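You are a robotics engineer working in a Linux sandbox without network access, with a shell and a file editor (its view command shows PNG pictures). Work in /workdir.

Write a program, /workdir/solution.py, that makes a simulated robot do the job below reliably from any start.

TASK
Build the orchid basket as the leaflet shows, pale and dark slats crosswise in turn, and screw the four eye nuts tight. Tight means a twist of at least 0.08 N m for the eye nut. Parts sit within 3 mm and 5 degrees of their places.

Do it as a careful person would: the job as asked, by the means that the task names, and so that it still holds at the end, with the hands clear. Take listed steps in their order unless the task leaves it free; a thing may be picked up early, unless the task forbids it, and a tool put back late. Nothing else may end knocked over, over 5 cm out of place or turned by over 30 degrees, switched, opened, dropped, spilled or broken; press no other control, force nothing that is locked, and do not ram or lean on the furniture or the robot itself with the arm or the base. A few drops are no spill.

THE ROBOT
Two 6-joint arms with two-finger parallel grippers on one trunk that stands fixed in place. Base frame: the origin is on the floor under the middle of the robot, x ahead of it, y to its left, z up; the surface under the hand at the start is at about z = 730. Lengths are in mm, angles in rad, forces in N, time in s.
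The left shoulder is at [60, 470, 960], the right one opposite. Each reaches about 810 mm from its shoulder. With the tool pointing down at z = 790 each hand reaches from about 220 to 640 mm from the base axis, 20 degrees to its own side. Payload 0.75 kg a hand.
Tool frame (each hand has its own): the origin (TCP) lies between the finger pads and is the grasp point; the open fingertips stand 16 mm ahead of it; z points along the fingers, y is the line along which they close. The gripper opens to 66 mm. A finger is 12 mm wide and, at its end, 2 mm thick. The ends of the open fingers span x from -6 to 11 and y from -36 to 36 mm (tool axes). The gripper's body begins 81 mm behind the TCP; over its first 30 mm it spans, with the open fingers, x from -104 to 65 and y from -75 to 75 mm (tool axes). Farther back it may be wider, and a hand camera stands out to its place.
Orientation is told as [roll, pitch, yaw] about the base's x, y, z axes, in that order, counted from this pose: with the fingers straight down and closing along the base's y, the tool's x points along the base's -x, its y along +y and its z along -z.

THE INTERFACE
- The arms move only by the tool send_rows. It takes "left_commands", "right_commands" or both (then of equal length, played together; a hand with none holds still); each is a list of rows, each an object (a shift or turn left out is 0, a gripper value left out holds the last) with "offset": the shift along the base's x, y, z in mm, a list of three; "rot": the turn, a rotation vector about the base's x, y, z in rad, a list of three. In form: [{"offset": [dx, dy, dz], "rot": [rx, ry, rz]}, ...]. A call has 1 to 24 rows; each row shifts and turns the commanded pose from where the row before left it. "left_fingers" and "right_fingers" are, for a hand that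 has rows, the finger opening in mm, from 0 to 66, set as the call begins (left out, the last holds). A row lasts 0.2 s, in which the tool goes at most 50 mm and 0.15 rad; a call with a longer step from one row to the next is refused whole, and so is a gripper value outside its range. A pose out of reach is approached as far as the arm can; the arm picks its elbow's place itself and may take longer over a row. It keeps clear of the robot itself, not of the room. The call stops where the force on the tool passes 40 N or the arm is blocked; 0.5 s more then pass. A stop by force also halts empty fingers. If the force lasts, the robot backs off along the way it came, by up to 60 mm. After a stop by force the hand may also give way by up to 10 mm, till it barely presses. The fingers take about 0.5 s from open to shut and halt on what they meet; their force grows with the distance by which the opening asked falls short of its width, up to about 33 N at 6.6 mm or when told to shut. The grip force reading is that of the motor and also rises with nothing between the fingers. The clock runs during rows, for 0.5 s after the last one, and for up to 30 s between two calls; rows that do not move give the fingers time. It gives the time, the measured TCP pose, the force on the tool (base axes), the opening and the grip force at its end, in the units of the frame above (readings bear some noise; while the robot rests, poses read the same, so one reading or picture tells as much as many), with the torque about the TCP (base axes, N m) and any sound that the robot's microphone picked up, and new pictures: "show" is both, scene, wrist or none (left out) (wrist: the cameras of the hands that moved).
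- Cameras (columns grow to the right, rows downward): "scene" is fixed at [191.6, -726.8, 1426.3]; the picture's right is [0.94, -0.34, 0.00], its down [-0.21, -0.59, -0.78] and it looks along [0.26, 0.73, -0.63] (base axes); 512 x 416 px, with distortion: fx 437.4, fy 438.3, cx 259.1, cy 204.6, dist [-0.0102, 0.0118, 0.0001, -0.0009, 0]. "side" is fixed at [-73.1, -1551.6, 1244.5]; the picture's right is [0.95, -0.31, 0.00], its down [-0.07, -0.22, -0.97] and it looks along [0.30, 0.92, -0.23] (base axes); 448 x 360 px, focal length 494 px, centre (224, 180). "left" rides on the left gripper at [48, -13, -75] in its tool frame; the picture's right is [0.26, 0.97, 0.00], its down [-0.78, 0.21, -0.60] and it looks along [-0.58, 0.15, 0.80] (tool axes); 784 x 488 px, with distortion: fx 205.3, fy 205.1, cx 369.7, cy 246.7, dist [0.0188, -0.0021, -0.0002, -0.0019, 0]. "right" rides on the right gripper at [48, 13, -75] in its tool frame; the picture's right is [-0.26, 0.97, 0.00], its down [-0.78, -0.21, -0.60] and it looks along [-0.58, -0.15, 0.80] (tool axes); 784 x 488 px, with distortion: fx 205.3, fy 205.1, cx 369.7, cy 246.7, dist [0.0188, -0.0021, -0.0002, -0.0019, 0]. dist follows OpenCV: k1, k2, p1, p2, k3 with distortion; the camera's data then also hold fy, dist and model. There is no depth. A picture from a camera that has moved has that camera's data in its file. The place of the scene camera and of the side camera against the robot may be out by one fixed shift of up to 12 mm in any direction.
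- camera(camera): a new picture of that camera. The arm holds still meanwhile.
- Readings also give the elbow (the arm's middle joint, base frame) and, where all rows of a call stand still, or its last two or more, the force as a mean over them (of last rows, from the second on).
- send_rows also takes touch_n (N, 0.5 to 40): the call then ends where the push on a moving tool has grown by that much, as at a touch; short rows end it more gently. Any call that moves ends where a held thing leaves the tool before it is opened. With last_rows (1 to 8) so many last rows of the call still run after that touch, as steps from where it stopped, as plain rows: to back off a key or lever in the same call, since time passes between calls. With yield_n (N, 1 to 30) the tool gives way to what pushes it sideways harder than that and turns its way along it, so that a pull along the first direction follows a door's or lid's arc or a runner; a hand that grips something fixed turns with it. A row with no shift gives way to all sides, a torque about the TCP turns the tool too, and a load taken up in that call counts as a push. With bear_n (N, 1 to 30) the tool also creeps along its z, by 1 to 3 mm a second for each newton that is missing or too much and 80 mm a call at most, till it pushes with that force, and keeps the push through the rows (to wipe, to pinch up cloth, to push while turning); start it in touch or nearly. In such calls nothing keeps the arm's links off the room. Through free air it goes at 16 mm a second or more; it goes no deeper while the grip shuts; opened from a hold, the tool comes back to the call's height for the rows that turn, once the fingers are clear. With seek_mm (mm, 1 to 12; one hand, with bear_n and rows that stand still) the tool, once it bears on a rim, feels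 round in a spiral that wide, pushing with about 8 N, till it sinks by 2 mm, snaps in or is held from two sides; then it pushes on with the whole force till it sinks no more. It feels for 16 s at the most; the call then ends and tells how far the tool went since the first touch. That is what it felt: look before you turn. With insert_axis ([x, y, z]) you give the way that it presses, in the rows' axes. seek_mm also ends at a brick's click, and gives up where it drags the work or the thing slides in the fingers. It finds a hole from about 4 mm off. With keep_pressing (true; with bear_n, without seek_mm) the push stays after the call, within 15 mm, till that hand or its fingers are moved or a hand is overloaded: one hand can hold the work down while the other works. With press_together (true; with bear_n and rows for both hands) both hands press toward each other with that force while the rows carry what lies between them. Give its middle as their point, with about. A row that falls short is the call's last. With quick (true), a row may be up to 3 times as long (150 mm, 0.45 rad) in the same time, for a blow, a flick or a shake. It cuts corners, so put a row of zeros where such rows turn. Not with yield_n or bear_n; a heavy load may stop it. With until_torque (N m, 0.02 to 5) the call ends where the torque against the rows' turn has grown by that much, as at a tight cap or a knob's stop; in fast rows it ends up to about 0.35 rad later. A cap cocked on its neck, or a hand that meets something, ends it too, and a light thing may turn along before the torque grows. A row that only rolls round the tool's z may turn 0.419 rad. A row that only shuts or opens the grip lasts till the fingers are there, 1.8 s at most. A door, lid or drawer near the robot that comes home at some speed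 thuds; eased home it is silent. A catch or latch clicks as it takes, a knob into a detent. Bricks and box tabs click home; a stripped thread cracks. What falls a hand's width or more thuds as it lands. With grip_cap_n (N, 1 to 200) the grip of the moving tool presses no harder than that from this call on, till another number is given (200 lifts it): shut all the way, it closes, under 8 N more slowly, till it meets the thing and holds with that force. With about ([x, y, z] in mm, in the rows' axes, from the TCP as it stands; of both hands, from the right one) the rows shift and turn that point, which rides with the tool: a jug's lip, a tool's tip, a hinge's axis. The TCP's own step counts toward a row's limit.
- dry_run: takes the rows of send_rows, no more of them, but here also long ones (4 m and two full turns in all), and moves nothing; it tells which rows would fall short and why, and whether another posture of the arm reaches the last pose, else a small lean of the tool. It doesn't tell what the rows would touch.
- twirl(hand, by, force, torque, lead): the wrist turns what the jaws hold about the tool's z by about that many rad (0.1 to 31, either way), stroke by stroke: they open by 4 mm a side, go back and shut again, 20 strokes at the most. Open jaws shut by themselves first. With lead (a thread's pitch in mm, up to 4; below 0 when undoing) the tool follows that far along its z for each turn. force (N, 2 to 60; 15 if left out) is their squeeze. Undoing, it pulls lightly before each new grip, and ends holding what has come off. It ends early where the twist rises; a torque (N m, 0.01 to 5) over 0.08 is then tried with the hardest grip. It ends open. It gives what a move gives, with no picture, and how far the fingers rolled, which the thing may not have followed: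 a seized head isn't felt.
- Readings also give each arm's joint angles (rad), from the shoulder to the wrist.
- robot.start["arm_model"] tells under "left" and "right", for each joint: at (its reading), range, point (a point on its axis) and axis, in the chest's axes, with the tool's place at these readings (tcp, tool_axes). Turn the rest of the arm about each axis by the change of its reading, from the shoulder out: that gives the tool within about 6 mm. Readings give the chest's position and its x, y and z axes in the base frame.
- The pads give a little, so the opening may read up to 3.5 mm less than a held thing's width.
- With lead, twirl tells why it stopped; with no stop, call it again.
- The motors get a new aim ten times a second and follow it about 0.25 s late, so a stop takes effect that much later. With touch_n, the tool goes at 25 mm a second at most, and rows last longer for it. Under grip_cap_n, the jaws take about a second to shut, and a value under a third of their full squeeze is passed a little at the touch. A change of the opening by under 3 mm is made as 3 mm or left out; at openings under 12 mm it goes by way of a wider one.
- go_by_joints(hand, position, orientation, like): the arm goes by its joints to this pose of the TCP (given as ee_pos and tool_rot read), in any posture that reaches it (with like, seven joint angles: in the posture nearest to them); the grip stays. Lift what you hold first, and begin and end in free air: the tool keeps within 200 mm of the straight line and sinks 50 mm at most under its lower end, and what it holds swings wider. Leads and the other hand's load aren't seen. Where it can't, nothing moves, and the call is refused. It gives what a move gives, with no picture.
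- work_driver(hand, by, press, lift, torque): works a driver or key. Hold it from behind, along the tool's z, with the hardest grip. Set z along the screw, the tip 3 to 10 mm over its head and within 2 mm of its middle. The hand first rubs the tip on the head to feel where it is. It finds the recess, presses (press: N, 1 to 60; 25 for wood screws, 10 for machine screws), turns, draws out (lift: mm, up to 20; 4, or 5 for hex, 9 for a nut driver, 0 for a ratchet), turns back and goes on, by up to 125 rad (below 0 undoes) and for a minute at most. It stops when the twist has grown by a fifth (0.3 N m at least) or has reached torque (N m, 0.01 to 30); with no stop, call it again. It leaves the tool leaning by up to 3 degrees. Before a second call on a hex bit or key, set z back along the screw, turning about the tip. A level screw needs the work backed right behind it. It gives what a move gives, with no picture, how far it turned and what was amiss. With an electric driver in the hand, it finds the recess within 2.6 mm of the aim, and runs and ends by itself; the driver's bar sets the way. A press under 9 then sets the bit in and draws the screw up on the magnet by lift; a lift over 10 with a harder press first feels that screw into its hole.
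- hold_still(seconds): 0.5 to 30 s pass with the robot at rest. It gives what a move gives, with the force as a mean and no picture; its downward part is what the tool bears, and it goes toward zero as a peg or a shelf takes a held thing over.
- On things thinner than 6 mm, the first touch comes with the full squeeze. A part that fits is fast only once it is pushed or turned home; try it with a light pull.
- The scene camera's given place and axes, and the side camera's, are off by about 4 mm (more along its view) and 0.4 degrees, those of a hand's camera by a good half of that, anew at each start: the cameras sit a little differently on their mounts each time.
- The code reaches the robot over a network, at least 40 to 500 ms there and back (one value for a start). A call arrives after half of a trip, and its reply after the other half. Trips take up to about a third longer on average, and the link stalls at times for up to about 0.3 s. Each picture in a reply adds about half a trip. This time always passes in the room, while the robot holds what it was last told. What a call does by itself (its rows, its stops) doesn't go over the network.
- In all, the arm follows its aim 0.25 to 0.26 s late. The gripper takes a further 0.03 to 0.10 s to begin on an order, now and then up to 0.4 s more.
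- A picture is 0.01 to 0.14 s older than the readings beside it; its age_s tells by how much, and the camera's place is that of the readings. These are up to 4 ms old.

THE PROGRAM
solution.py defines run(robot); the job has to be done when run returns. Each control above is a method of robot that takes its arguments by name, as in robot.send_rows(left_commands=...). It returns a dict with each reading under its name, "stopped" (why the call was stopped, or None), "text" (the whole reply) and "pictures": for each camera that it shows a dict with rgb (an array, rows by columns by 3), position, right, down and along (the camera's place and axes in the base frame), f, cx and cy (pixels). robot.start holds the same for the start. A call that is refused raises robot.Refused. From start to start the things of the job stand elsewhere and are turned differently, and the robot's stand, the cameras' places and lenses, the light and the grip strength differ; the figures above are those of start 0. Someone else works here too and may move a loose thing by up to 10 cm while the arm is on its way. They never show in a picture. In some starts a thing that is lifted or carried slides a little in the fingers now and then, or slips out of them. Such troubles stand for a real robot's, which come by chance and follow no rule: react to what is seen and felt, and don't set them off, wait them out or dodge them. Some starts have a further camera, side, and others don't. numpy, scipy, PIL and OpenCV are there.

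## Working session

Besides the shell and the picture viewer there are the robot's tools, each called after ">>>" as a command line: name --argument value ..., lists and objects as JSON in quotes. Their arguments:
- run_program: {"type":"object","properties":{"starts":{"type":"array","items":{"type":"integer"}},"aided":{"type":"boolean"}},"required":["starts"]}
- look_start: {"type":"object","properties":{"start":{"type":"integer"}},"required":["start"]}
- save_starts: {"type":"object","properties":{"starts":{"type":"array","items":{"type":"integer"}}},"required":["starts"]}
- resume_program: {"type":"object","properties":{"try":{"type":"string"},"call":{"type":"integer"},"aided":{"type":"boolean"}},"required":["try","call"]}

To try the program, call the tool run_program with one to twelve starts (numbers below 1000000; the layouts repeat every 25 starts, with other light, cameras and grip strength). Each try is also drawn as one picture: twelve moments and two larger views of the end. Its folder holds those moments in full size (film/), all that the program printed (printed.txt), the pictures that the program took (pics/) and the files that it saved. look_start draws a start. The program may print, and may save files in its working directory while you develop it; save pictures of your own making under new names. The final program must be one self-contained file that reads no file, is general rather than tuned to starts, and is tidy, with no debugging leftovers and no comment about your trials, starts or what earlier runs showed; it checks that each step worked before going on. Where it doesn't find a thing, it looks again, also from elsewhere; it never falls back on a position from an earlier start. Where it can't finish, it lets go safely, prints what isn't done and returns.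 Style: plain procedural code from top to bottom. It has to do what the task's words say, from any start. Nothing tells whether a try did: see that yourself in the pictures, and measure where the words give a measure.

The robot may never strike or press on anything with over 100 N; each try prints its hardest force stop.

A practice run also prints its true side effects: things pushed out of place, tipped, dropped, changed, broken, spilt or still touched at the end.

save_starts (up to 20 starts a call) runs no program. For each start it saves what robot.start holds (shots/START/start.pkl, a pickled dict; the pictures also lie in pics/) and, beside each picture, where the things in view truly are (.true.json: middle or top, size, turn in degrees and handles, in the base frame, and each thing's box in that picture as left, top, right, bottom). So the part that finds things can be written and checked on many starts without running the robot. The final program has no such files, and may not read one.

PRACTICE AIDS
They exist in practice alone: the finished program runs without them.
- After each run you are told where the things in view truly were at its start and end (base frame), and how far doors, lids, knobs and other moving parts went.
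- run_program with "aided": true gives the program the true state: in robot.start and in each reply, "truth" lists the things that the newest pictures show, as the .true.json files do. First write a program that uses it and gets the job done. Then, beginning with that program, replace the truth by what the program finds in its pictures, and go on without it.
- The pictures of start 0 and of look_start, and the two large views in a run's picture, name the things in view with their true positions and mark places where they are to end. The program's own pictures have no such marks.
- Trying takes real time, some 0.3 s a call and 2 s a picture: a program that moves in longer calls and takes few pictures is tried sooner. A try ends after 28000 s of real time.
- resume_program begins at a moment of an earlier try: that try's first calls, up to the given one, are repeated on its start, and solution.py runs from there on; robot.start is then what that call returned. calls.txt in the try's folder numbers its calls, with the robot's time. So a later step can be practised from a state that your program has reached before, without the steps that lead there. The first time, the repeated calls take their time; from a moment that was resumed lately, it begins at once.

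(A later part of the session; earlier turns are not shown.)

```bash
cd /workdir; cat src/p1_core.py src/p3_see.py; cat dev/show.py dev/env.py
```

```text
"""Builds the orchid basket and screws its four eye nuts tight.

Both hand cameras survey the mat, and its texture serves to calibrate the arms.
The base is set where the left hand reaches all of it; the right hand passes the
far parts over. Lengths are in mm, angles in rad, poses are 4 x 4 matrices.
"""
from itertools import islice, product
from types import SimpleNamespace

import cv2
import numpy as np
from scipy.optimize import least_squares
from scipy.spatial import cKDTree
from scipy.spatial.transform import Rotation

HANDS = ('left', 'right')
SHOULDER = {'left': np.array([60., 470, 960]), 'right': np.array([60., -470, 960])}
JOINT_SIGN = {'left': np.array([-1, 1, 1, -1, 1, -1]), 'right': np.ones(6)}
UPPER_ARM, FOREARM, HAND, ELBOW_BEND = 305.94, 300., 200., 0.1974
DOWN = np.diag([-1., 1, -1, 1])
MAT_Z = 739.

W = SimpleNamespace()


class Trouble(Exception):
    """A step did not work."""


# ---------------------------------------------------------------- geometry

def rot(x=0., y=0., z=0.):
    T = np.eye(4)
    T[:3, :3] = cv2.Rodrigues(np.array([x, y, z], float))[0]
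    return T


def shift(x=0., y=0., z=0.):
    T = np.eye(4)
    T[:3, 3] = x, y, z
    return T


def lying(x, y, z, yaw):
    return shift(x, y, z) @ rot(z=yaw)


def inv(T):
    out = np.eye(4)
    out[:3, :3] = T[:3, :3].T
    out[:3, 3] = -T[:3, :3].T @ T[:3, 3]
    return out


def apply(T, points):
    return np.asarray(points, float) @ T[:3, :3].T + T[:3, 3]


def turn_of(T):
    return Rotation.from_matrix(T[:3, :3]).as_rotvec()


def yaw_of(T):
    return np.arctan2(T[1, 0], T[0, 0])


def wrap(angle, period=2 * np.pi):
    return (angle + period / 2) % period - period / 2


def norm(v):
    return np.linalg.norm(v, axis=-1)


# ---------------------------------------------------------------- arm model

def forward(hand, q):
    return (shift(*SHOULDER[hand]) @ rot(z=q[0]) @ rot(y=q[1] + ELBOW_BEND) @ shift(z=UPPER_ARM)
            @ rot(y=q[2] - ELBOW_BEND) @ shift(z=FOREARM) @ rot(z=q[3]) @ rot(y=q[4]) @ rot(z=q[5])
            @ shift(z=HAND))


def inverse(hand, T):
    wrist = T[:3, 3] - HAND * T[:3, 2] - SHOULDER[hand]
    d = min(norm(wrist), UPPER_ARM + FOREARM - 0.1)
    heading = np.arctan2(wrist[1], wrist[0])
    lift = (np.arctan2(np.hypot(wrist[0], wrist[1]), wrist[2]) - ELBOW_BEND
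            - np.arccos((UPPER_ARM ** 2 + d * d - FOREARM ** 2) / (2 * UPPER_ARM * d)))
    elbow = ELBOW_BEND + np.arccos((d * d - UPPER_ARM ** 2 - FOREARM ** 2) / (2 * UPPER_ARM * FOREARM))
    rest = rot(y=-lift - elbow) @ rot(z=-heading) @ T
    roll = wrap(np.arctan2(rest[1, 2], rest[0, 2]), np.pi)
    rest = rot(z=-roll) @ rest
    return np.array([heading, lift, elbow, roll, np.arctan2(rest[0, 2], rest[2, 2]),
                     np.arctan2(rest[1, 0], rest[1, 1])])


def read_pose(hand):
    T = shift(*W.reply[hand + '_ee_pos'])
    T[:3, :3] = Rotation.from_euler('xyz', W.reply[hand + '_tool_rot']).as_matrix() @ DOWN[:3, :3]
    return T


def read_joints(hand):
    return np.delete(W.reply[hand + '_joint angles'], 2) * JOINT_SIGN[hand]


def correction(hand, q, errors):
    """Takes a pose as read to the true one; errors are six joint offsets and a shift."""
    return shift(*errors[6:9]) @ forward(hand, q + errors[:6]) @ inv(forward(hand, q))


def tool(hand):
    return correction(hand, read_joints(hand), W.errors[hand]) @ read_pose(hand)


def joints_for(hand, T):
    """The joint readings at which the tool truly stands at T."""
    errors = W.errors[hand]
    return inverse(hand, shift(*-errors[6:9]) @ T) - errors[:6]


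# ---------------------------------------------------------------- the parts

MAT = np.array([167., 428])
SLAT = np.array([90., 8, 7])
HOLE, HOLE_RADIUS, PIN_TOP, ROD_TOP = 72., 3., 22., 119.
TIE = np.array([6., 64, 3])
COLLAR_RADIUS, COLLAR_HEIGHT, RING_CENTRE, RING_RADIUS, RING_WIRE = 8.1, 10., 21., 10.5, 2.9
NUT_DROOP = np.arctan2(COLLAR_RADIUS - RING_WIRE, RING_CENTRE + RING_RADIUS - COLLAR_HEIGHT)


def block(kind, pose, half=SLAT, holes=True):
    return SimpleNamespace(kind=kind, pose=pose, half=half, holes=holes)


def moved(T, blocks):
    return [block(b.kind, T @ b.pose, b.half, b.holes) for b in blocks]


BASE = ([block('dark', shift(0, y, 7), holes=False) for y in (-HOLE, HOLE)]
        + [block('dark', shift(x, 0, TIE[2]), TIE, False) for x in (-48, 48)])
LAYERS = [[block('pale', lying(x, 0, 21, np.pi / 2)) for x in (-24, 24)]] + [
    [block('dark', shift(0, side, 21 + 14 * n)) if n % 2 else block('pale', lying(side, 0, 21 + 14 * n, np.pi / 2))
     for side in (-HOLE, HOLE)] for n in range(7)]
SEATS = sum(LAYERS, [])
RODS = np.array([[x, y, 0] for x in (-HOLE, HOLE) for y in (-HOLE, HOLE)])


def nut_beads():
    """The eye nut as balls (x, y, z, radius): origin under its collar, ring in the x-z plane."""
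    a = np.linspace(0, 2 * np.pi, 40, endpoint=False)
    c, s, one = np.cos(a), np.sin(a), np.ones(40)
    ring = np.c_[RING_RADIUS * c, 0 * c, RING_CENTRE + RING_RADIUS * s, RING_WIRE * one]
    rims = [np.c_[(COLLAR_RADIUS - 1.5) * c, (COLLAR_RADIUS - 1.5) * s, z * one, 1.5 * one]
            for z in (1.5, COLLAR_HEIGHT - 1.5)]
    core = np.c_[(COLLAR_RADIUS - 4.5) * c, (COLLAR_RADIUS - 4.5) * s, COLLAR_HEIGHT / 2 * one, 4.5 * one][::3]
    return np.concatenate([ring, core] + rims)


def nut_lying(x, y, yaw):
    """The collar's open end is at x, y; the ring lies toward yaw."""
    return (lying(x, y, MAT_Z + COLLAR_RADIUS * np.cos(NUT_DROOP) + COLLAR_HEIGHT * np.sin(NUT_DROOP), yaw)
            @ rot(y=np.pi / 2 + NUT_DROOP) @ rot(z=np.pi / 2))


def standing(nut_pose):
    return nut_pose[2, 2] > 0.9


def basket():
    return moved(W.base, BASE + W.built)


def loose_slats(but=None):
    return [block(t.kind, t.pose) for t in W.things if t.kind != 'nut' and t is not but]


# ---------------------------------------------------------------- fitting parts to pictures

def share_of(view, kind):
    """How far each pixel has the colour of this kind of thing, from 0 to 1."""
    def ramp(value, low, high):
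        return np.clip((value - low) / (high - low), 0, 1)

    dark = ramp(view.red - 0.75 * view.yellow, 0.02, 0.1) * ramp(view.red, 0.05, 0.13)
    brass = ramp(view.yellow - 1.6 * view.red, 0.15, 0.27) * ramp(view.yellow, 0.12, 0.42) * ramp(view.image[..., 2], 165, 135)
    pale = ramp(view.yellow, 0.13, 0.21) * (1 - dark) * (1 - brass)
    return {'dark': dark, 'nut': brass, 'pale': pale}[kind]


def cast_rays(eye, ways, blocks):
    """For each ray the kind of the first block that it meets, and after how many times its length."""
    nearest, kinds = np.full(len(ways), np.inf), np.full(len(ways), 'none')
    for b in blocks:
        start, local = apply(inv(b.pose), eye), ways @ b.pose[:3, :3] + 1e-12
        one, other = (-b.half - start) / local, (b.half - start) / local
        enter, leave = np.minimum(one, other).max(1), np.maximum(one, other).min(1)
        hit = (enter < leave) & (enter > 0) & (enter < nearest)
        nearest[hit], kinds[hit] = enter[hit], b.kind
    return kinds, nearest


def outline(b, eye):
    """Points on the block's edges as seen from the eye: where, the edge's way, a way into the block, and the sort.

    Sort 0 is the outline, 1 the rim of a hole, 2 the crease between the top and a side."""
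    seen_from, found = apply(inv(b.pose), eye), []
    upward = np.abs(b.pose[2, :3]).argmax()
    for axis in range(3):
        i, j = (axis + 1) % 3, (axis + 2) % 3
        along = np.linspace(2.5 - b.half[axis], b.half[axis] - 2.5, max(2, int(b.half[axis] / 2.5)) + 2 * (axis == 1))
        for si, sj in ((-1, -1), (-1, 1), (1, -1), (1, 1)):
            faces = int(si * seen_from[i] > b.half[i]) + int(sj * seen_from[j] > b.half[j])
            rows = np.zeros((len(along), 10))
            rows[:, [i, j, 3 + axis, 6 + i, 6 + j]] = si * b.half[i], sj * b.half[j], 1, -si, -sj
            rows[:, axis] = along
            if faces == 1:
                found.append(rows)
            elif faces == 2 and axis != upward:
                other = i + j - upward
                rows[:, [6 + upward, 9]] = 0, 2
                if (abs(seen_from[other]) - b.half[other]) > 0.25 * abs(seen_from[upward]):
                    found.append(rows)
    if b.holes:
        a = np.arange(16) * np.pi / 8
        out, face = np.c_[np.cos(a), np.sin(a), 0 * a], np.sign(seen_from[2]) * b.half[2]
        found += [np.c_[out * HOLE_RADIUS + [x, 0, face], -out[:, 1], out[:, 0], 0 * a, out, 1 + 0 * a] for x in (-HOLE, HOLE)]
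    rows = np.concatenate(found)
    return apply(b.pose, rows[:, :3]), rows[:, 3:6] @ b.pose[:3, :3].T, rows[:, 6:9] @ b.pose[:3, :3].T, rows[:, 9]


def visible_edges(view, blocks, others):
    """Edge points of the blocks that the picture should show, each with the colour mix that drops across it."""
    eye = view.pose[:3, 3]
    outlines = [outline(b, eye) for b in blocks]
    points, along, inward, sort = (np.concatenate(x) for x in zip(*outlines))
    kinds = np.concatenate([[b.kind] * len(o[0]) for b, o in zip(blocks, outlines)])
    pixels, ray = project(view, points), points - eye
    out = np.cross(along, ray)
    out *= (-np.sign((out * inward).sum(1)) / (norm(out) + 1e-9))[:, None]
    out /= (norm(project(view, points + 0.1 * out) - pixels) * 10 + 1e-9)[:, None]
    height, width = view.free.shape
    good = ((sample(view.free, pixels) > 0.99) & (norm(ray) < 430) & (ray @ view.pose[:3, 2] > 15)
            & (np.abs(pixels - [width / 2, height / 2]) < [width / 2 - 5, height / 2 - 5]).all(1))
    points, along, sort, kinds, ray, out = (x[good] for x in (points, along, sort, kinds, ray, out))
    scene = blocks + others
    good = cast_rays(eye, ray, scene)[1] > 1 - 1 / norm(ray)
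    inner, near, far = (cast_rays(eye, ray + step * out, scene)[0] for step in (-2.5, 0.5, 2.5))
    good &= (inner == kinds) & (near == far) & ((near == kinds) == (sort > 0)) | (sort == 1)
    mixes = np.array([[1, 0, -0.8], [1, 0, 0], [0, -0.5, -0.5], [0, 1, 0]])
    mix = mixes[np.select([sort == 1, sort == 2, kinds == 'dark', near == 'dark'], [0, 1, 2, 3], 0)]
    return SimpleNamespace(points=points[good], along=along[good], out=out[good], mix=mix[good],
                           hole=sort[good] == 1, crease=sort[good] == 2)


def seek_edges(view, edges, motion, reach):
    """Looks across each outline point, moved so, for the real edge; gives it, the way out, and whether it is there."""
    points = apply(motion, edges.points)
    pixels = project(view, points)
    along = project(view, points + 0.2 * edges.along) - pixels
    along /= norm(along)[:, None] + 1e-9
    out = np.c_[-along[:, 1], along[:, 0]]
    out *= np.sign(((project(view, points + edges.out) - pixels) * out).sum(1))[:, None]
    steps = np.arange(-reach - 2, reach + 2.1, 0.5)
    line = pixels[:, None] + steps[:, None] * out[:, None]
    sideways = (along * ~edges.hole[:, None])[:, None]
    profile = (sum(sample(view.image, line + k * sideways) for k in (-1.5, 0, 1.5)) / 3 * edges.mix[:, None]).sum(2)
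    drop, steps = profile[:, :-4] - profile[:, 4:], steps[2:-2]
    peak = (drop[:, 1:-1] >= drop[:, :-2]) & (drop[:, 1:-1] >= drop[:, 2:])
    k = (drop[:, 1:-1] * peak * np.exp(-0.8 * (steps[1:-1] / reach) ** 2)).argmax(1) + 1
    before, top, after = (drop[np.arange(len(k)), k + d] for d in (-1, 0, 1))
    offset = steps[k] + np.clip(0.25 * (before - after) / np.minimum(before - 2 * top + after, -1e-6), -0.5, 0.5)
    found = pixels + out * offset[:, None]
    there = (top > 7) & (top >= before) & (top >= after) & (sample(view.free, found + 2 * out) > 0.5)
    return found, out, there, offset


def nudged(T, x):
    """T shifted by x[:3] and turned by x[3:], both in its own axes."""
    return T @ shift(*x[:3]) @ rot(*x[3:])


ON_MAT = np.array([20, 20, 0.1, 0.001, 0.001, 0.2])


def fit_blocks(views, T, blocks, others, spread=ON_MAT, reaches=(8, 5, 3, 2, 2)):
    """Moves the blocks as one from pose T onto the pictures' edges.

    Gives the pose and the shares of the outline and of the holes' rims that are met."""
    x = np.zeros(6)
    for step, reach in enumerate(reaches):
        now = nudged(T, x * spread)
        if step in (0, len(reaches) - 2):
            drawn, all_edges = now, [(view, visible_edges(view, moved(now, blocks), others)) for view in views]
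        data, hits, holes = [], [], []
        for view, edges in all_edges:
            if len(edges.points):
                found, out, there, offset = seek_edges(view, edges, now @ inv(drawn), reach)
                hits += list((there & (np.abs(offset) < 1))[~edges.crease])
                holes += list((there & (np.abs(offset) < 1.3))[edges.hole])
                there &= ~(edges.hole | edges.crease) | (reach <= 5)
                data.append((view, apply(inv(drawn), edges.points[there]), found[there], out[there]))
        if sum(len(d[1]) for d in data) < 12:
            return T, 0., 0.
        scale = max(0.5, reach / 4)

        def misfit(x):
            pose = nudged(T, x * spread)
            gaps = np.concatenate([((project(view, apply(pose, points)) - found) * out).sum(1)
                                   for view, points, found, out in data]) / scale
            return np.r_[np.sign(gaps) * np.sqrt(np.log1p(gaps ** 2)), x]

        x = least_squares(misfit, x, max_nfev=8).x
    return nudged(T, x * spread), np.mean(hits), np.mean(holes or 0)


def fit_slat_near(view, guesses, kind, others, spread):
    """The best fit of a slat from these poses, by its outline and its holes."""
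    fits = []
    for guess in guesses:
        fits.append(fit_blocks([view], guess, [block(kind, shift())], others, spread))
        if min(fits[-1][1:]) > 0.7:
            break
    print('  fits', np.array([f[1:] for f in fits]).ravel())  #D
    return max(fits, key=lambda fit: fit[1] + fit[2])


def nut_patch(view, T, others, size=30):
    """The rays around a nut at T that nothing hides, and how much brass each shows."""
    eye, centre = view.pose[:3, 3], apply(T, [0, 0, 20])
    ahead = (centre - eye) / norm(centre - eye)
    across = np.cross(ahead, view.pose[:3, 1])
    across /= norm(across)
    a, b = (g.reshape(-1, 1) for g in np.meshgrid(*[np.arange(-size, size + 0.1, size / 30)] * 2))
    points = (centre + a * across + b * np.cross(ahead, across))[np.hypot(a, b)[:, 0] <= size]
    pixels, ways = project(view, points), points - eye
    clear = (sample(view.free, pixels) > 0.99) & (cast_rays(eye, ways, others)[1] > 1) & (ahead @ view.pose[:3, 2] > 0.2)
    return eye, (ways / norm(ways)[:, None])[clear], sample(share_of(view, 'nut'), pixels)[clear]


def nut_cover(T, eye, ways, blur):
    """How far a nut at T covers each ray."""
    beads = nut_beads()
    centres = apply(T, beads[:, :3]) - eye
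    gap = (np.sqrt(np.maximum((centres ** 2).sum(1) - (ways @ centres.T) ** 2, 0)) - beads[:, 3]).min(1)
    return 0.5 - 0.5 * np.tanh(gap / blur)


def fit_nut(patches, T, spread, blurs=(2., 0.7), axes=np.eye(4)):
    """Moves a nut from pose T onto the brass, as far as it is free along these axes; gives the pose and their overlap."""
    brass = np.concatenate([patch[2] for patch in patches])
    if brass.sum() < 30:
        return T, 0.
    centre = axes.copy()
    centre[:3, 3] = apply(T, [0, 0, 18])

    def pose(x):
        return nudged(centre, x * spread) @ inv(centre) @ T

    def cover(x, blur):
        return np.concatenate([nut_cover(pose(x), eye, ways, blur) for eye, ways, _ in patches])

    x = np.zeros(6)
    for blur in blurs:
        x = least_squares(lambda x: np.r_[cover(x, blur) - brass, x], x, max_nfev=8).x
    drawn = cover(x, blurs[-1])
    return pose(x), np.minimum(drawn, brass).sum() / np.maximum(drawn, brass).sum()


NUT_ON_MAT = np.array([10, 10, 0.3, 0.01, 0.01, 1.])


def find_nut(views, x, y, others):
    """The pose of a nut that lies or stands near x, y, and how well it fits."""
    spot = np.array([x, y, MAT_Z + 8])
    patches = [nut_patch(view, shift(x, y, MAT_Z - 8), others, 36) for view in sorted(views, key=lambda v: norm(v.pose[:3, 3] - spot))]
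    patches = [patch for patch in patches if len(patch[1]) > 2000][:3]
    if not patches:
        return shift(*spot), 0.
    rough = [(eye, ways[::5], brass[::5]) for eye, ways, brass in patches]
    yaws = np.arange(6) * np.pi / 3
    guesses = [nut_lying(x - 19 * np.cos(a), y - 19 * np.sin(a), a) for a in yaws] + [lying(x, y, MAT_Z, a) for a in yaws[:3]]
    best = max((fit_nut(rough, T, NUT_ON_MAT, (3., 1.)) for T in guesses), key=lambda fit: fit[1])
    return fit_nut(patches, best[0], NUT_ON_MAT, (0.7,))


def find_nut_on(views, rod):
    """The pose of a nut on this rod, and how well it fits."""
    T = W.base @ shift(*RODS[rod][:2], ROD_TOP - 4.5)
    patches = [patch for patch in (nut_patch(view, T, [], 24) for view in nearest_views(views, T, 3)) if len(patch[1]) > 1500]
    if not patches:
        return T, 0.
    spread = np.array([1, 1, 4, 0.02, 0.02, 1])
    rough = [(eye, ways[::4], brass[::4]) for eye, ways, brass in patches]
    best = max((fit_nut(rough, T @ rot(z=yaw), spread, (3., 1.)) for yaw in np.arange(4) * np.pi / 4), key=lambda fit: fit[1])
    return fit_nut(patches, T @ rot(z=yaw_of(inv(T) @ best[0])), spread)


# ---------------------------------------------------------------- finding parts

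def top_view(views, kind, top, bottom, hidden_by=()):
    """A map, in cells of 2 mm, of where this colour fills the heights from bottom to top."""
    total, weights = 0, 0.01
    upper, lower = map_points(top, 2), map_points(bottom, 2)
    for view in views:
        share, high, low = share_of(view, kind), project(view, upper), project(view, lower)
        weight = (sample(view.free, high) * sample(view.free, low) > 0.99) * np.exp(-2 * slant(view, upper) ** 2)
        seen = weight > 0.02
        weight[seen] *= cast_rays(view.pose[:3, 3], upper[seen] - view.pose[:3, 3], hidden_by)[1] > 1
        total, weights = total + np.minimum(sample(share, high), sample(share, low)) * weight * seen, weights + weight * seen
    return (total / weights).astype(np.float32)


def matches(chart, blocks, least):
    """Places (x, y, yaw) where the map shows these blocks' footprint, best first."""
    cells = np.moveaxis(np.mgrid[-130:131:2, -130:131:2, :1][..., 0], 0, -1)
    best, turned = np.zeros(chart.shape), np.zeros(chart.shape)
    for yaw in np.arange(90) * np.pi / 90:
        gap = np.min([(np.abs(apply(inv(rot(z=yaw) @ b.pose), cells))[..., :2] - b.half[:2]).max(-1) for b in blocks], 0)
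        inside, around = gap < -1, (gap > 1.5) & (gap < 6)
        score = cv2.filter2D(chart, -1, (inside / inside.sum() - around / around.sum()).astype(np.float32))
        turned[score > best] = yaw
        best = np.maximum(best, score)
    peaks = np.argwhere((best > least) & (best == cv2.dilate(best, np.ones((7, 7)))))
    return [(*(2 * p + MAP_CORNER), turned[tuple(p)]) for p in sorted(peaks, key=lambda p: -best[tuple(p)])]


def nearest_views(views, T, count=5):
    def worth(view):
        points = apply(T, [[-80, 0, 0], [0, 0, 0], [80, 0, 0]])
        return (sample(view.free, project(view, points)) / norm(points - view.pose[:3, 3]) ** 2).sum()
    return sorted(views, key=worth)[-count:]


def overlaps(T, blocks):
    """Tells whether most of a slat at T lies within these blocks."""
    points = apply(T, np.outer(np.linspace(-85, 85, 18), [1, 0, 0]))
    inside = sum((np.abs(apply(inv(b.pose), points)) < b.half + 3).all(1) for b in blocks)
    return np.mean(inside > 0) > 0.15


def find_basket(views):
    """Sets W.base from the topmost whole layer's footprint."""
    level = [b for b in BASE + W.built[:len(W.built) // 2 * 2]]
    top = max(b.pose[2, 3] for b in level)
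    level = BASE if top < 10 else [b for b in level if b.pose[2, 3] == top]
    chart = top_view(views, level[0].kind, MAT_Z + top + 6, MAT_Z + top - 5)
    fits, former = [], 0 if W.base is None else yaw_of(W.base)
    for x, y, yaw in matches(chart, level, 0.3)[:4]:
        T = lying(x, y, MAT_Z, former + wrap(yaw - former, np.pi))
        fits.append(fit_blocks(nearest_views(views, T), T, BASE + W.built, []))
    T, met, _ = max(fits, key=lambda fit: fit[1], default=(None, 0, None))
    print('basket', [round(f[1], 2) for f in fits])  #D
    if met < 0.62:
        raise Trouble('the base is not to be seen')
    W.base = T


def find_things(views):
    """Sets W.things to the loose slats and nuts in these views."""
    W.things, built = [], basket()
    for kind in ('pale', 'dark'):
        chart = top_view(views, kind, MAT_Z + 13, MAT_Z + 2, built[4:])
        for x, y, yaw in matches(chart, [block(kind, shift())], 0.35):
            T = lying(x, y, MAT_Z + SLAT[2], yaw)
            if not overlaps(T, built + loose_slats()):
                T, met, _ = fit_blocks(nearest_views(views, T), T, [block(kind, shift())], built + loose_slats(), reaches=(5, 3, 2, 2))
                print(kind, T[:3, 3], round(np.degrees(yaw_of(T)), 1), round(met, 2))  #D
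                if met > 0.45 and not overlaps(T, built + loose_slats()):
                    W.things.append(SimpleNamespace(kind=kind, pose=T))
    chart = cv2.GaussianBlur(top_view(views, 'nut', MAT_Z + 8, MAT_Z + 8, built[4:]), (0, 0), 6)
    for peak in np.argwhere((chart > 0.12) & (chart == cv2.dilate(chart, np.ones((15, 15))))):
        T, met = find_nut(views, *(2 * peak + MAP_CORNER), built + loose_slats())
        print('nut', T[:3, 3], T[:3, 2], round(met, 2), chart[tuple(peak)])  #D
        if met > 0.4 and all(norm(t.pose[:3, 3] - T[:3, 3]) > 8 for t in W.things):
            W.things.append(SimpleNamespace(kind='nut', pose=T))


def find_mat(views):
    """Sets W.mat to the pose at which the mat's outline takes in the most of its colour."""
    points, total, weights = map_points(MAT_Z, 2), 0, 0.01
    for view in views:
        pixels = project(view, points)
        weight = (sample(view.free, pixels) > 0.99) * np.exp(-2 * slant(view, points) ** 2)
        total, weights = total + sample(is_mat(view), pixels) * weight, weights + weight
    cells, middles, best = points[total / weights > 0.5], np.arange(-200, 700), 0
    for yaw in np.arange(-0.2, 0.2, 0.004):
        turned, middle = apply(rot(z=-yaw), cells)[:, :2], []
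        for row, half in zip(np.sort(turned, 0).T, MAT):
            counts = np.searchsorted(row, middles + half) - np.searchsorted(row, middles - half)
            middle.append(middles[counts.argmax()])
        count = (np.abs(turned - middle) < MAT).all(1).sum()
        if count > best:
            best, W.mat = count, rot(z=yaw) @ shift(*middle, MAT_Z)
    if best < 15000:
        raise Trouble('the mat is not to be seen')
# python3 dev/show.py RUN n n n ... : montage of kept views with the model drawn in
exec(open('/workdir/dev/env.py').read())
args=sys.argv[2:]; crop=None; plain='plain' in args; cols=2
for a in args:
    if ',' in a: crop=list(map(int,a.split(',')))
    if a.startswith('c'): cols=int(a[1:])
ims=[]
for n in [a for a in args if a.isdigit()]:
    v=newview('/workdir/runs/%s/v%03d.pkl'%(sys.argv[1],int(n)),True); k=2 if crop else 1
    im=draw(v,() if plain else basket()+loose_slats(),(),() if plain else [t.pose for t in W.things if t.kind=='nut'],k) if W.base is not None else bgr(v)
    if crop: im=im[2*crop[1]:2*crop[3],2*crop[0]:2*crop[2]].copy()
    cv2.putText(im,n,(5,20),0,0.6,(0,0,255),2); ims.append(im)
cv2.imwrite('/tmp/a.png',np.vstack([np.hstack((ims+[ims[0]*0]*5)[i:i+cols]) for i in range(0,len(ims),cols)]))
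import glob,pickle,json,time,sys,os
for _f in sorted(glob.glob('/workdir/src/p*.py')): exec(compile(open(_f).read(),_f,'exec'))
np.set_printoptions(precision=2,suppress=True,linewidth=200)
sys.path.insert(0,'/workdir/dev')
from mont import mont
def reset():
    W.errors={h:np.zeros(15) for h in HANDS}; W.cast={h:(0,0) for h in HANDS}; W.base=None; W.turns={}
reset()
def oldview(f):
    d=pickle.load(open(f,"rb")); W.reply=d['st']; return make_view(d['h'],d['pic'],read_joints(d['h']))
def bgr(v): return np.clip(v.image[...,::-1],0,255).astype(np.uint8).copy()
def newview(f,cal=False):
    d=pickle.load(open(f,"rb")); W.reply=d['st']; d['pic']['rgb']=cv2.imdecode(d['pic']['rgb'],1)
    if cal: W.errors=d['errors']
    for k,v in d.get('state',{}).items(): setattr(W,k,v)
    v=make_view(d['h'],d['pic'],read_joints(d['h'])); v.st=d['st']; return v
def surveyviews(run,n=14):
    reset(); 
    if os.path.exists(run+'/err.pkl'): W.errors=pickle.load(open(run+'/err.pkl','rb'))
    else: W.errors=pickle.load(open(sorted(glob.glob(run+'/v*.pkl'))[n],'rb'))['errors']
    return [newview(f) for f in sorted(glob.glob(run+'/v*.pkl'))[:n]]
def draw(v,blocks=(),others=(),nuts=(),k=2):
    im=cv2.resize(bgr(v),None,fx=k,fy=k,interpolation=cv2.INTER_CUBIC)
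    f=lambda p:(int((p[0]+.5)*k),int((p[1]+.5)*k))
    if blocks:
        e=visible_edges(v,list(blocks),list(others))
        if len(e.points):
            q,o,th,off=seek_edges(v,e,np.eye(4),2)
            for p,t,d in zip(project(v,e.points),th,off): cv2.circle(im,f(p),1,(0,255,0) if t and abs(d)<.5 else (0,255,255) if t and abs(d)<1 else (0,0,255),-1)
    for T in nuts:
        b=nut_beads()
        for p in project(v,apply(T,b[:,:3])): cv2.circle(im,f(p),1,(255,0,0),-1)
    return im
```

```bash
cd /workdir; for s in 40 42 43 44 46 48 49 50 51; do echo "=== $s"; awk '/== start nut/{n=1; printf "rod %s\n",$4} n&&/^lag/{l=$2; f=$0} /^nut gap/{printf "  %s  lag %.1f", $0, l; getline; if ($1=="MISS") print " MISS"; else print " ok"} /^nut on/{if(n){print "   ",$0; n=0}}' runs/020_start$s/log.txt; done | cut -c1-150
```

```text
=== 40
rod 3
  nut gap [ 0.73  0.39 -2.19] [-0.05  0.01  1.  ]  lag 0.8 ok
    nut on 3 [ 9.46 -2.53 15.61] [-0.03 -0.01  1.  ] -0.01 0.76 turned 5.3
rod 1
  nut gap [ 0.17  0.83 -2.61] [-0.02 -0.01  1.  ]  lag -0.1 ok
    nut on 1 [ 0.41  0.59 -2.1 ] [-0.01 -0.01  1.  ] -2.67 0.84 turned 5.3
rod 0
  nut gap [-1.05  0.21 -4.21] [-0.03  0.01  1.  ]  lag 0.5 ok
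    nut on 0 [ 0.    0.29 -1.42] [-0. -0.  1.] 0.51 0.85 turned 5.3
=== 42
rod 3
  nut gap [ 0.28  3.6  -0.4 ] [ 0.03 -0.13  0.99]  lag 2.9 MISS
  nut gap [ 0.64 -1.13 -0.35] [ 0.03 -0.13  0.99]  lag 2.3 MISS
  nut gap [ 0.55 -0.7  -0.41] [ 0.04 -0.14  0.99]  lag 2.7 MISS
  nut gap [-0.06  0.56 -0.45] [ 0.04 -0.15  0.99]  lag 2.5 MISS
rod 3
  nut gap [ 0.72  0.07 -1.31] [-0.01 -0.02  1.  ]  lag 1.6 ok
    nut on 3 [ 0.58  0.25 -1.07] [-0.01  0.    1.  ] -0.17 0.9 turned 5.3
rod 1
  nut gap [ 3.17 -1.21  0.32] [ 0.03 -0.07  1.  ]  lag 2.9 MISS
  nut gap [ 0.11  0.72 -0.65] [ 0.01 -0.05  1.  ]  lag 2.1 MISS
  nut gap [ 0.56  0.66 -0.46] [-0.   -0.03  1.  ]  lag 2.4 MISS
  nut gap [ 0.45  0.88 -0.53] [ 0.   -0.04  1.  ]  lag 2.7 MISS
rod 1
  nut gap [ 0.41  1.23 -1.39] [-0.   -0.04  1.  ]  lag 2.0 ok
    nut on 1 [ 0.27  0.61 -1.98] [-0.01 -0.01  1.  ] 0.17 0.87 turned 5.3
rod 0
  nut gap [-3.52  5.26  1.33] [ 0.25 -0.27  0.93]  lag 2.2 MISS
rod 0
  nut gap [-2.21  4.48 -0.03] [ 0.15 -0.16  0.98]  lag 1.9 MISS
rod 0
  nut gap [ 0.2   0.92 -1.23] [ 0.   -0.03  1.  ]  lag 2.2 ok
    nut on 0 [ 0.19  0.56 -2.16] [-0.   -0.01  1.  ] 0.29 0.85 turned 5.3
rod 2
rod 2
  nut gap [-0.67  5.26 -0.01] [ 0.02 -0.15  0.99]  lag 3.0 MISS
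  nut gap [ 1.   -1.78 -0.26] [ 0.01 -0.14  0.99]  lag 2.6 MISS
  nut gap [ 1.02  0.68 -1.15] [-0.03 -0.03  1.  ]  lag 2.0 ok
    nut on 2 [ 0.26  0.09 -1.65] [-0.01  0.01  1.  ] -0.29 0.86 turned 5.3
=== 43
rod 3
  nut gap [-2.62  2.76  0.45] [ 0.04 -0.17  0.99]  lag 3.3 MISS
  nut gap [-0.36 -1.09 -0.14] [-0.02 -0.02  1.  ]  lag 4.3 MISS
  nut gap [-0.57 -1.51  0.35] [-0.02 -0.03  1.  ]  lag 3.2 MISS
  nut gap [-0.39 -1.55 -0.14] [-0.02 -0.02  1.  ]  lag 3.4 MISS
rod 3
  nut gap [-1.11 -0.12 -1.22] [-0.05  0.02  1.  ]  lag 1.5 ok
    nut on 3 [-0.32 -0.   -3.39] [-0.01  0.    1.  ] -0.22 0.89 turned 5.3
rod 1
  nut gap [-0.79  0.57 -1.09] [-0.03 -0.03  1.  ]  lag 2.0 ok
    nut on 1 [ 0.12  0.22 -3.77] [-0.01 -0.    1.  ] 0.18 0.87 turned 5.3
rod 2
  nut gap [-0.67 -0.23 -1.92] [-0.03 -0.05  1.  ]  lag 2.2 ok
    nut on 2 [-0.8  -0.05 -3.59] [-0.01  0.01  1.  ] -0.46 0.89 turned 5.3
rod 0
  nut gap [-0.95  1.34 -0.76] [ 0.03 -0.11  0.99]  lag 1.1 ok
    nut on 0 [ 0.02 -0.01 -4.5 ] [-0.  0.  1.] -1.54 0.0 turned 5.3
=== 44
rod 3
  nut gap [ 0.38 -0.62 -2.19] [-0.04  0.04  1.  ]  lag 0.7 ok
    nut on 3 [ 0.38 -0.21 -1.93] [-0.01  0.    1.  ] -0.23 0.9 turned 5.3
rod 1
  nut gap [ 0.15  1.3  -2.63] [-0.03 -0.03  1.  ]  lag 0.6 ok
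    nut on 1 [ 0.9  -0.51 -2.18] [-0.01  0.    1.  ] -0.05 0.88 turned 5.3
rod 2
  nut gap [-0.37 -0.56 -2.58] [-0.03  0.02  1.  ]  lag 0.6 ok
    nut on 2 [-0.23 -0.33 -1.12] [-0.    0.01  1.  ] -0.42 0.87 turned 5.3
=== 46
rod 3
  nut gap [ 0.85 -0.54 -1.19] [-0.02 -0.01  1.  ]  lag 2.0 ok
    nut on 3 [ 0.83  0.28 -4.03] [-0.01 -0.01  1.  ] 0.1 0.89 turned 5.3
rod 1
  nut gap [ 0.21  1.08 -0.72] [ 0.03 -0.05  1.  ]  lag 2.7 ok
    nut on 1 [-0.  -0.  -4.5] [0. 0. 1.] -1.59 0.0 turned 5.3
=== 48
rod 3
  nut gap [ 0.42 -0.14 -0.43] [-0.03 -0.02  1.  ]  lag 2.3 MISS
  nut gap [ 0.12 -0.12 -0.4 ] [-0.02 -0.02  1.  ]  lag 2.4 MISS
  nut gap [ 0.18 -0.39  0.27] [-0.02 -0.02  1.  ]  lag 2.6 MISS
  nut gap [-0.06 -0.63  0.01] [-0.02 -0.01  1.  ]  lag 2.6 MISS
rod 3
  nut gap [ 0.29 -0.2  -0.43] [-0.02 -0.02  1.  ]  lag 2.5 MISS
  nut gap [ 0.7   0.27 -0.47] [-0.02 -0.02  1.  ]  lag 2.3 MISS
  nut gap [ 0.35 -0.4  -0.64] [-0.02 -0.01  1.  ]  lag 2.3 MISS
  nut gap [ 0.33 -0.67 -0.02] [-0.02 -0.02  1.  ]  lag 2.4 MISS
rod 3
  nut gap [ 6.29 -2.67  0.63] [-0.01 -0.05  1.  ]  lag 3.7 MISS
  nut gap [ 0.91 -0.32 -0.01] [-0.01 -0.03  1.  ]  lag 2.9 MISS
  nut gap [0.41 0.03 0.41] [-0.02 -0.02  1.  ]  lag 2.8 MISS
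  nut gap [-0.05 -0.55  0.01] [-0.02 -0.03  1.  ]  lag 2.8 MISS
rod 3
  nut gap [ 0.05 -0.11 -0.25] [-0.02 -0.03  1.  ]  lag 1.6 MISS
  nut gap [ 0.17  0.08 -0.66] [-0.03 -0.02  1.  ]  lag 2.2 MISS
  nut gap [ 0.37  0.   -0.2 ] [-0.03 -0.02  1.  ]  lag 2.5 MISS
  nut gap [ 0.14  0.17 -0.45] [-0.03 -0.01  1.  ]  lag 2.6 MISS
rod 3
  nut gap [ 0.22  0.04 -0.36] [-0.02 -0.02  1.  ]  lag 2.4 MISS
  nut gap [-0.06 -0.46 -0.03] [-0.02 -0.03  1.  ]  lag 2.9 MISS
  nut gap [ 0.5  -0.75 -0.8 ] [-0.03  0.    1.  ]  lag 3.3 ok
    nut on 3 [ 1.   -0.5  -3.34] [-0.01 -0.01  1.  ] 0.03 0.88 turned 5.3
rod 1
  nut gap [-0.01  0.37 -1.09] [ 0.02 -0.04  1.  ]  lag 1.8 ok
    nut on 1 [ 0.89  0.67 -4.46] [-0.01 -0.01  1.  ] -2.7 0.82 turned 5.3
rod 2
  nut gap [ 0.24 -0.29 -1.15] [-0.03  0.    1.  ]  lag 2.0 ok
    nut on 2 [-0.18 -0.52 -1.82] [-0.01  0.    1.  ] -0.16 0.86 turned 5.3
=== 49
rod 3
  nut gap [ 0.39  0.48 -1.69] [-0.03  0.01  1.  ]  lag 1.6 ok
    nut on 3 [ 0.93  0.62 -2.69] [-0.01 -0.    1.  ] -0.01 0.9 turned 5.3
rod 1
  nut gap [ 0.26  0.71 -1.85] [ 0.   -0.04  1.  ]  lag 1.3 ok
    nut on 1 [ 0.89  0.45 -3.14] [-0.01 -0.01  1.  ] -2.8 0.85 turned 5.3
rod 2
  nut gap [-0.01  0.33 -2.31] [-0.02 -0.03  1.  ]  lag 1.3 ok
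    nut on 2 [ 0.11 -0.05 -2.02] [-0.  0.  1.] -0.26 0.88 turned 5.3
rod 0
  nut gap [-0.49  1.33 -3.89] [ 0.02 -0.05  1.  ]  lag -0.9 ok
    nut on 0 [ 0.93  0.37 -3.06] [-0.01 -0.    1.  ] 0.24 0.86 turned 5.3
=== 50
rod 3
  nut gap [ 0.68  0.29 -2.04] [-0.01 -0.02  1.  ]  lag 1.6 ok
    nut on 3 [ 0.76  0.54 -3.13] [-0.01 -0.01  1.  ] 0.12 0.88 turned 5.3
rod 1
  nut gap [-1.43  1.82  1.3 ] [ 0.08 -0.08  0.99]  lag 2.9 MISS
  nut gap [ 0.39 -0.21  0.83] [ 0.08 -0.09  0.99]  lag 3.5 MISS
  nut gap [ 0.06 -0.15  0.73] [ 0.1  -0.09  0.99]  lag 3.4 MISS
  nut gap [ 0.38  0.11 -0.59] [ 0.08 -0.08  0.99]  lag 2.4 MISS
rod 1
  nut gap [-2.86  3.11  0.91] [ 0.11 -0.11  0.99]  lag 2.7 MISS
  nut gap [ 0.74 -0.1   0.59] [ 0.1  -0.1   0.99]  lag 3.0 MISS
  nut gap [-0.1   0.88  0.57] [ 0.11 -0.1   0.99]  lag 3.1 MISS
  nut gap [-0.    0.18  0.57] [ 0.11 -0.1   0.99]  lag 3.2 MISS
rod 1
  nut gap [-0.18  1.06 -0.63] [ 0.02 -0.04  1.  ]  lag 1.8 MISS
  nut gap [ 0.39  1.   -0.12] [ 0.02 -0.05  1.  ]  lag 2.4 MISS
  nut gap [0.3  1.13 0.01] [ 0.02 -0.05  1.  ]  lag 2.9 MISS
  nut gap [0.19 0.74 0.06] [ 0.02 -0.05  1.  ]  lag 2.8 MISS
rod 1
  nut gap [-0.21  1.34 -0.74] [ 0.01 -0.05  1.  ]  lag 1.3 ok
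    nut on 1 [ 0.43  0.98 -3.  ] [-0.01 -0.01  1.  ] -2.68 0.86 turned 5.3
rod 2
  nut gap [-0.29 -0.13 -1.38] [-0.01 -0.03  1.  ]  lag 1.4 ok
    nut on 2 [ 0.45 -0.16 -1.86] [-0.  0.  1.] -0.15 0.88 turned 5.3
rod 0
  nut gap [-0.69  1.56 -2.83] [ 0.05 -0.04  1.  ]  lag 0.2 ok
    nut on 0 [ 0.53  0.36 -1.14] [0.   0.01 1.  ] 0.51 0.93 turned 5.3
=== 51
rod 3
  nut gap [ 1.31  0.91 -1.02] [-0.   -0.04  1.  ]  lag 1.9 ok
    nut on 3 [ 0.85  0.86 -1.41] [-0.01 -0.01  1.  ] 0.23 0.89 turned 5.3
rod 1
  nut gap [ 0.51  0.65 -1.15] [ 0.01 -0.03  1.  ]  lag 2.0 ok
    nut on 1 [-0.2  -0.27 -0.21] [0.01 0.01 1.  ] 0.5 0.92 turned 5.3
rod 0
  nut gap [-7.4   1.22  0.85] [ 0.32 -0.09  0.94]  lag 1.6 MISS
  nut gap [-6.59  0.39  1.42] [ 0.33 -0.09  0.94]  lag 2.3 MISS
  nut gap [-5.23 -0.42  0.54] [ 0.28 -0.07  0.96]  lag 1.2 MISS
  nut gap [-4.01 -0.94  0.15] [ 0.28 -0.07  0.96]  lag 1.8 MISS
rod 0
  nut gap [-1.35  0.18 -1.55] [ 0.09 -0.03  1.  ]  lag 1.9 ok
    nut on 0 [-0.    0.04  0.27] [0.   0.01 1.  ] 0.63 0.9 turned 5.3
rod 2
  nut gap [ 1.04  0.44 -1.13] [-0.03 -0.02  1.  ]  lag 1.7 ok
    nut on 2 [ 0.25 -0.04 -1.09] [-0.01  0.    1.  ] 0.09 0.84 turned 5.3
```

```bash
cd /workdir; python3 dev/show.py 020_start48 173 174 175 176 300,150,470,300 plain c2; cp /tmp/a.png /tmp/b.png; python3 - <<'E'
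import cv2
im=cv2.imread('/tmp/b.png'); cv2.imwrite('/tmp/b.png',cv2.resize(im,None,fx=2,fy=2,interpolation=cv2.INTER_CUBIC))
E
```

```text
(no output)
```

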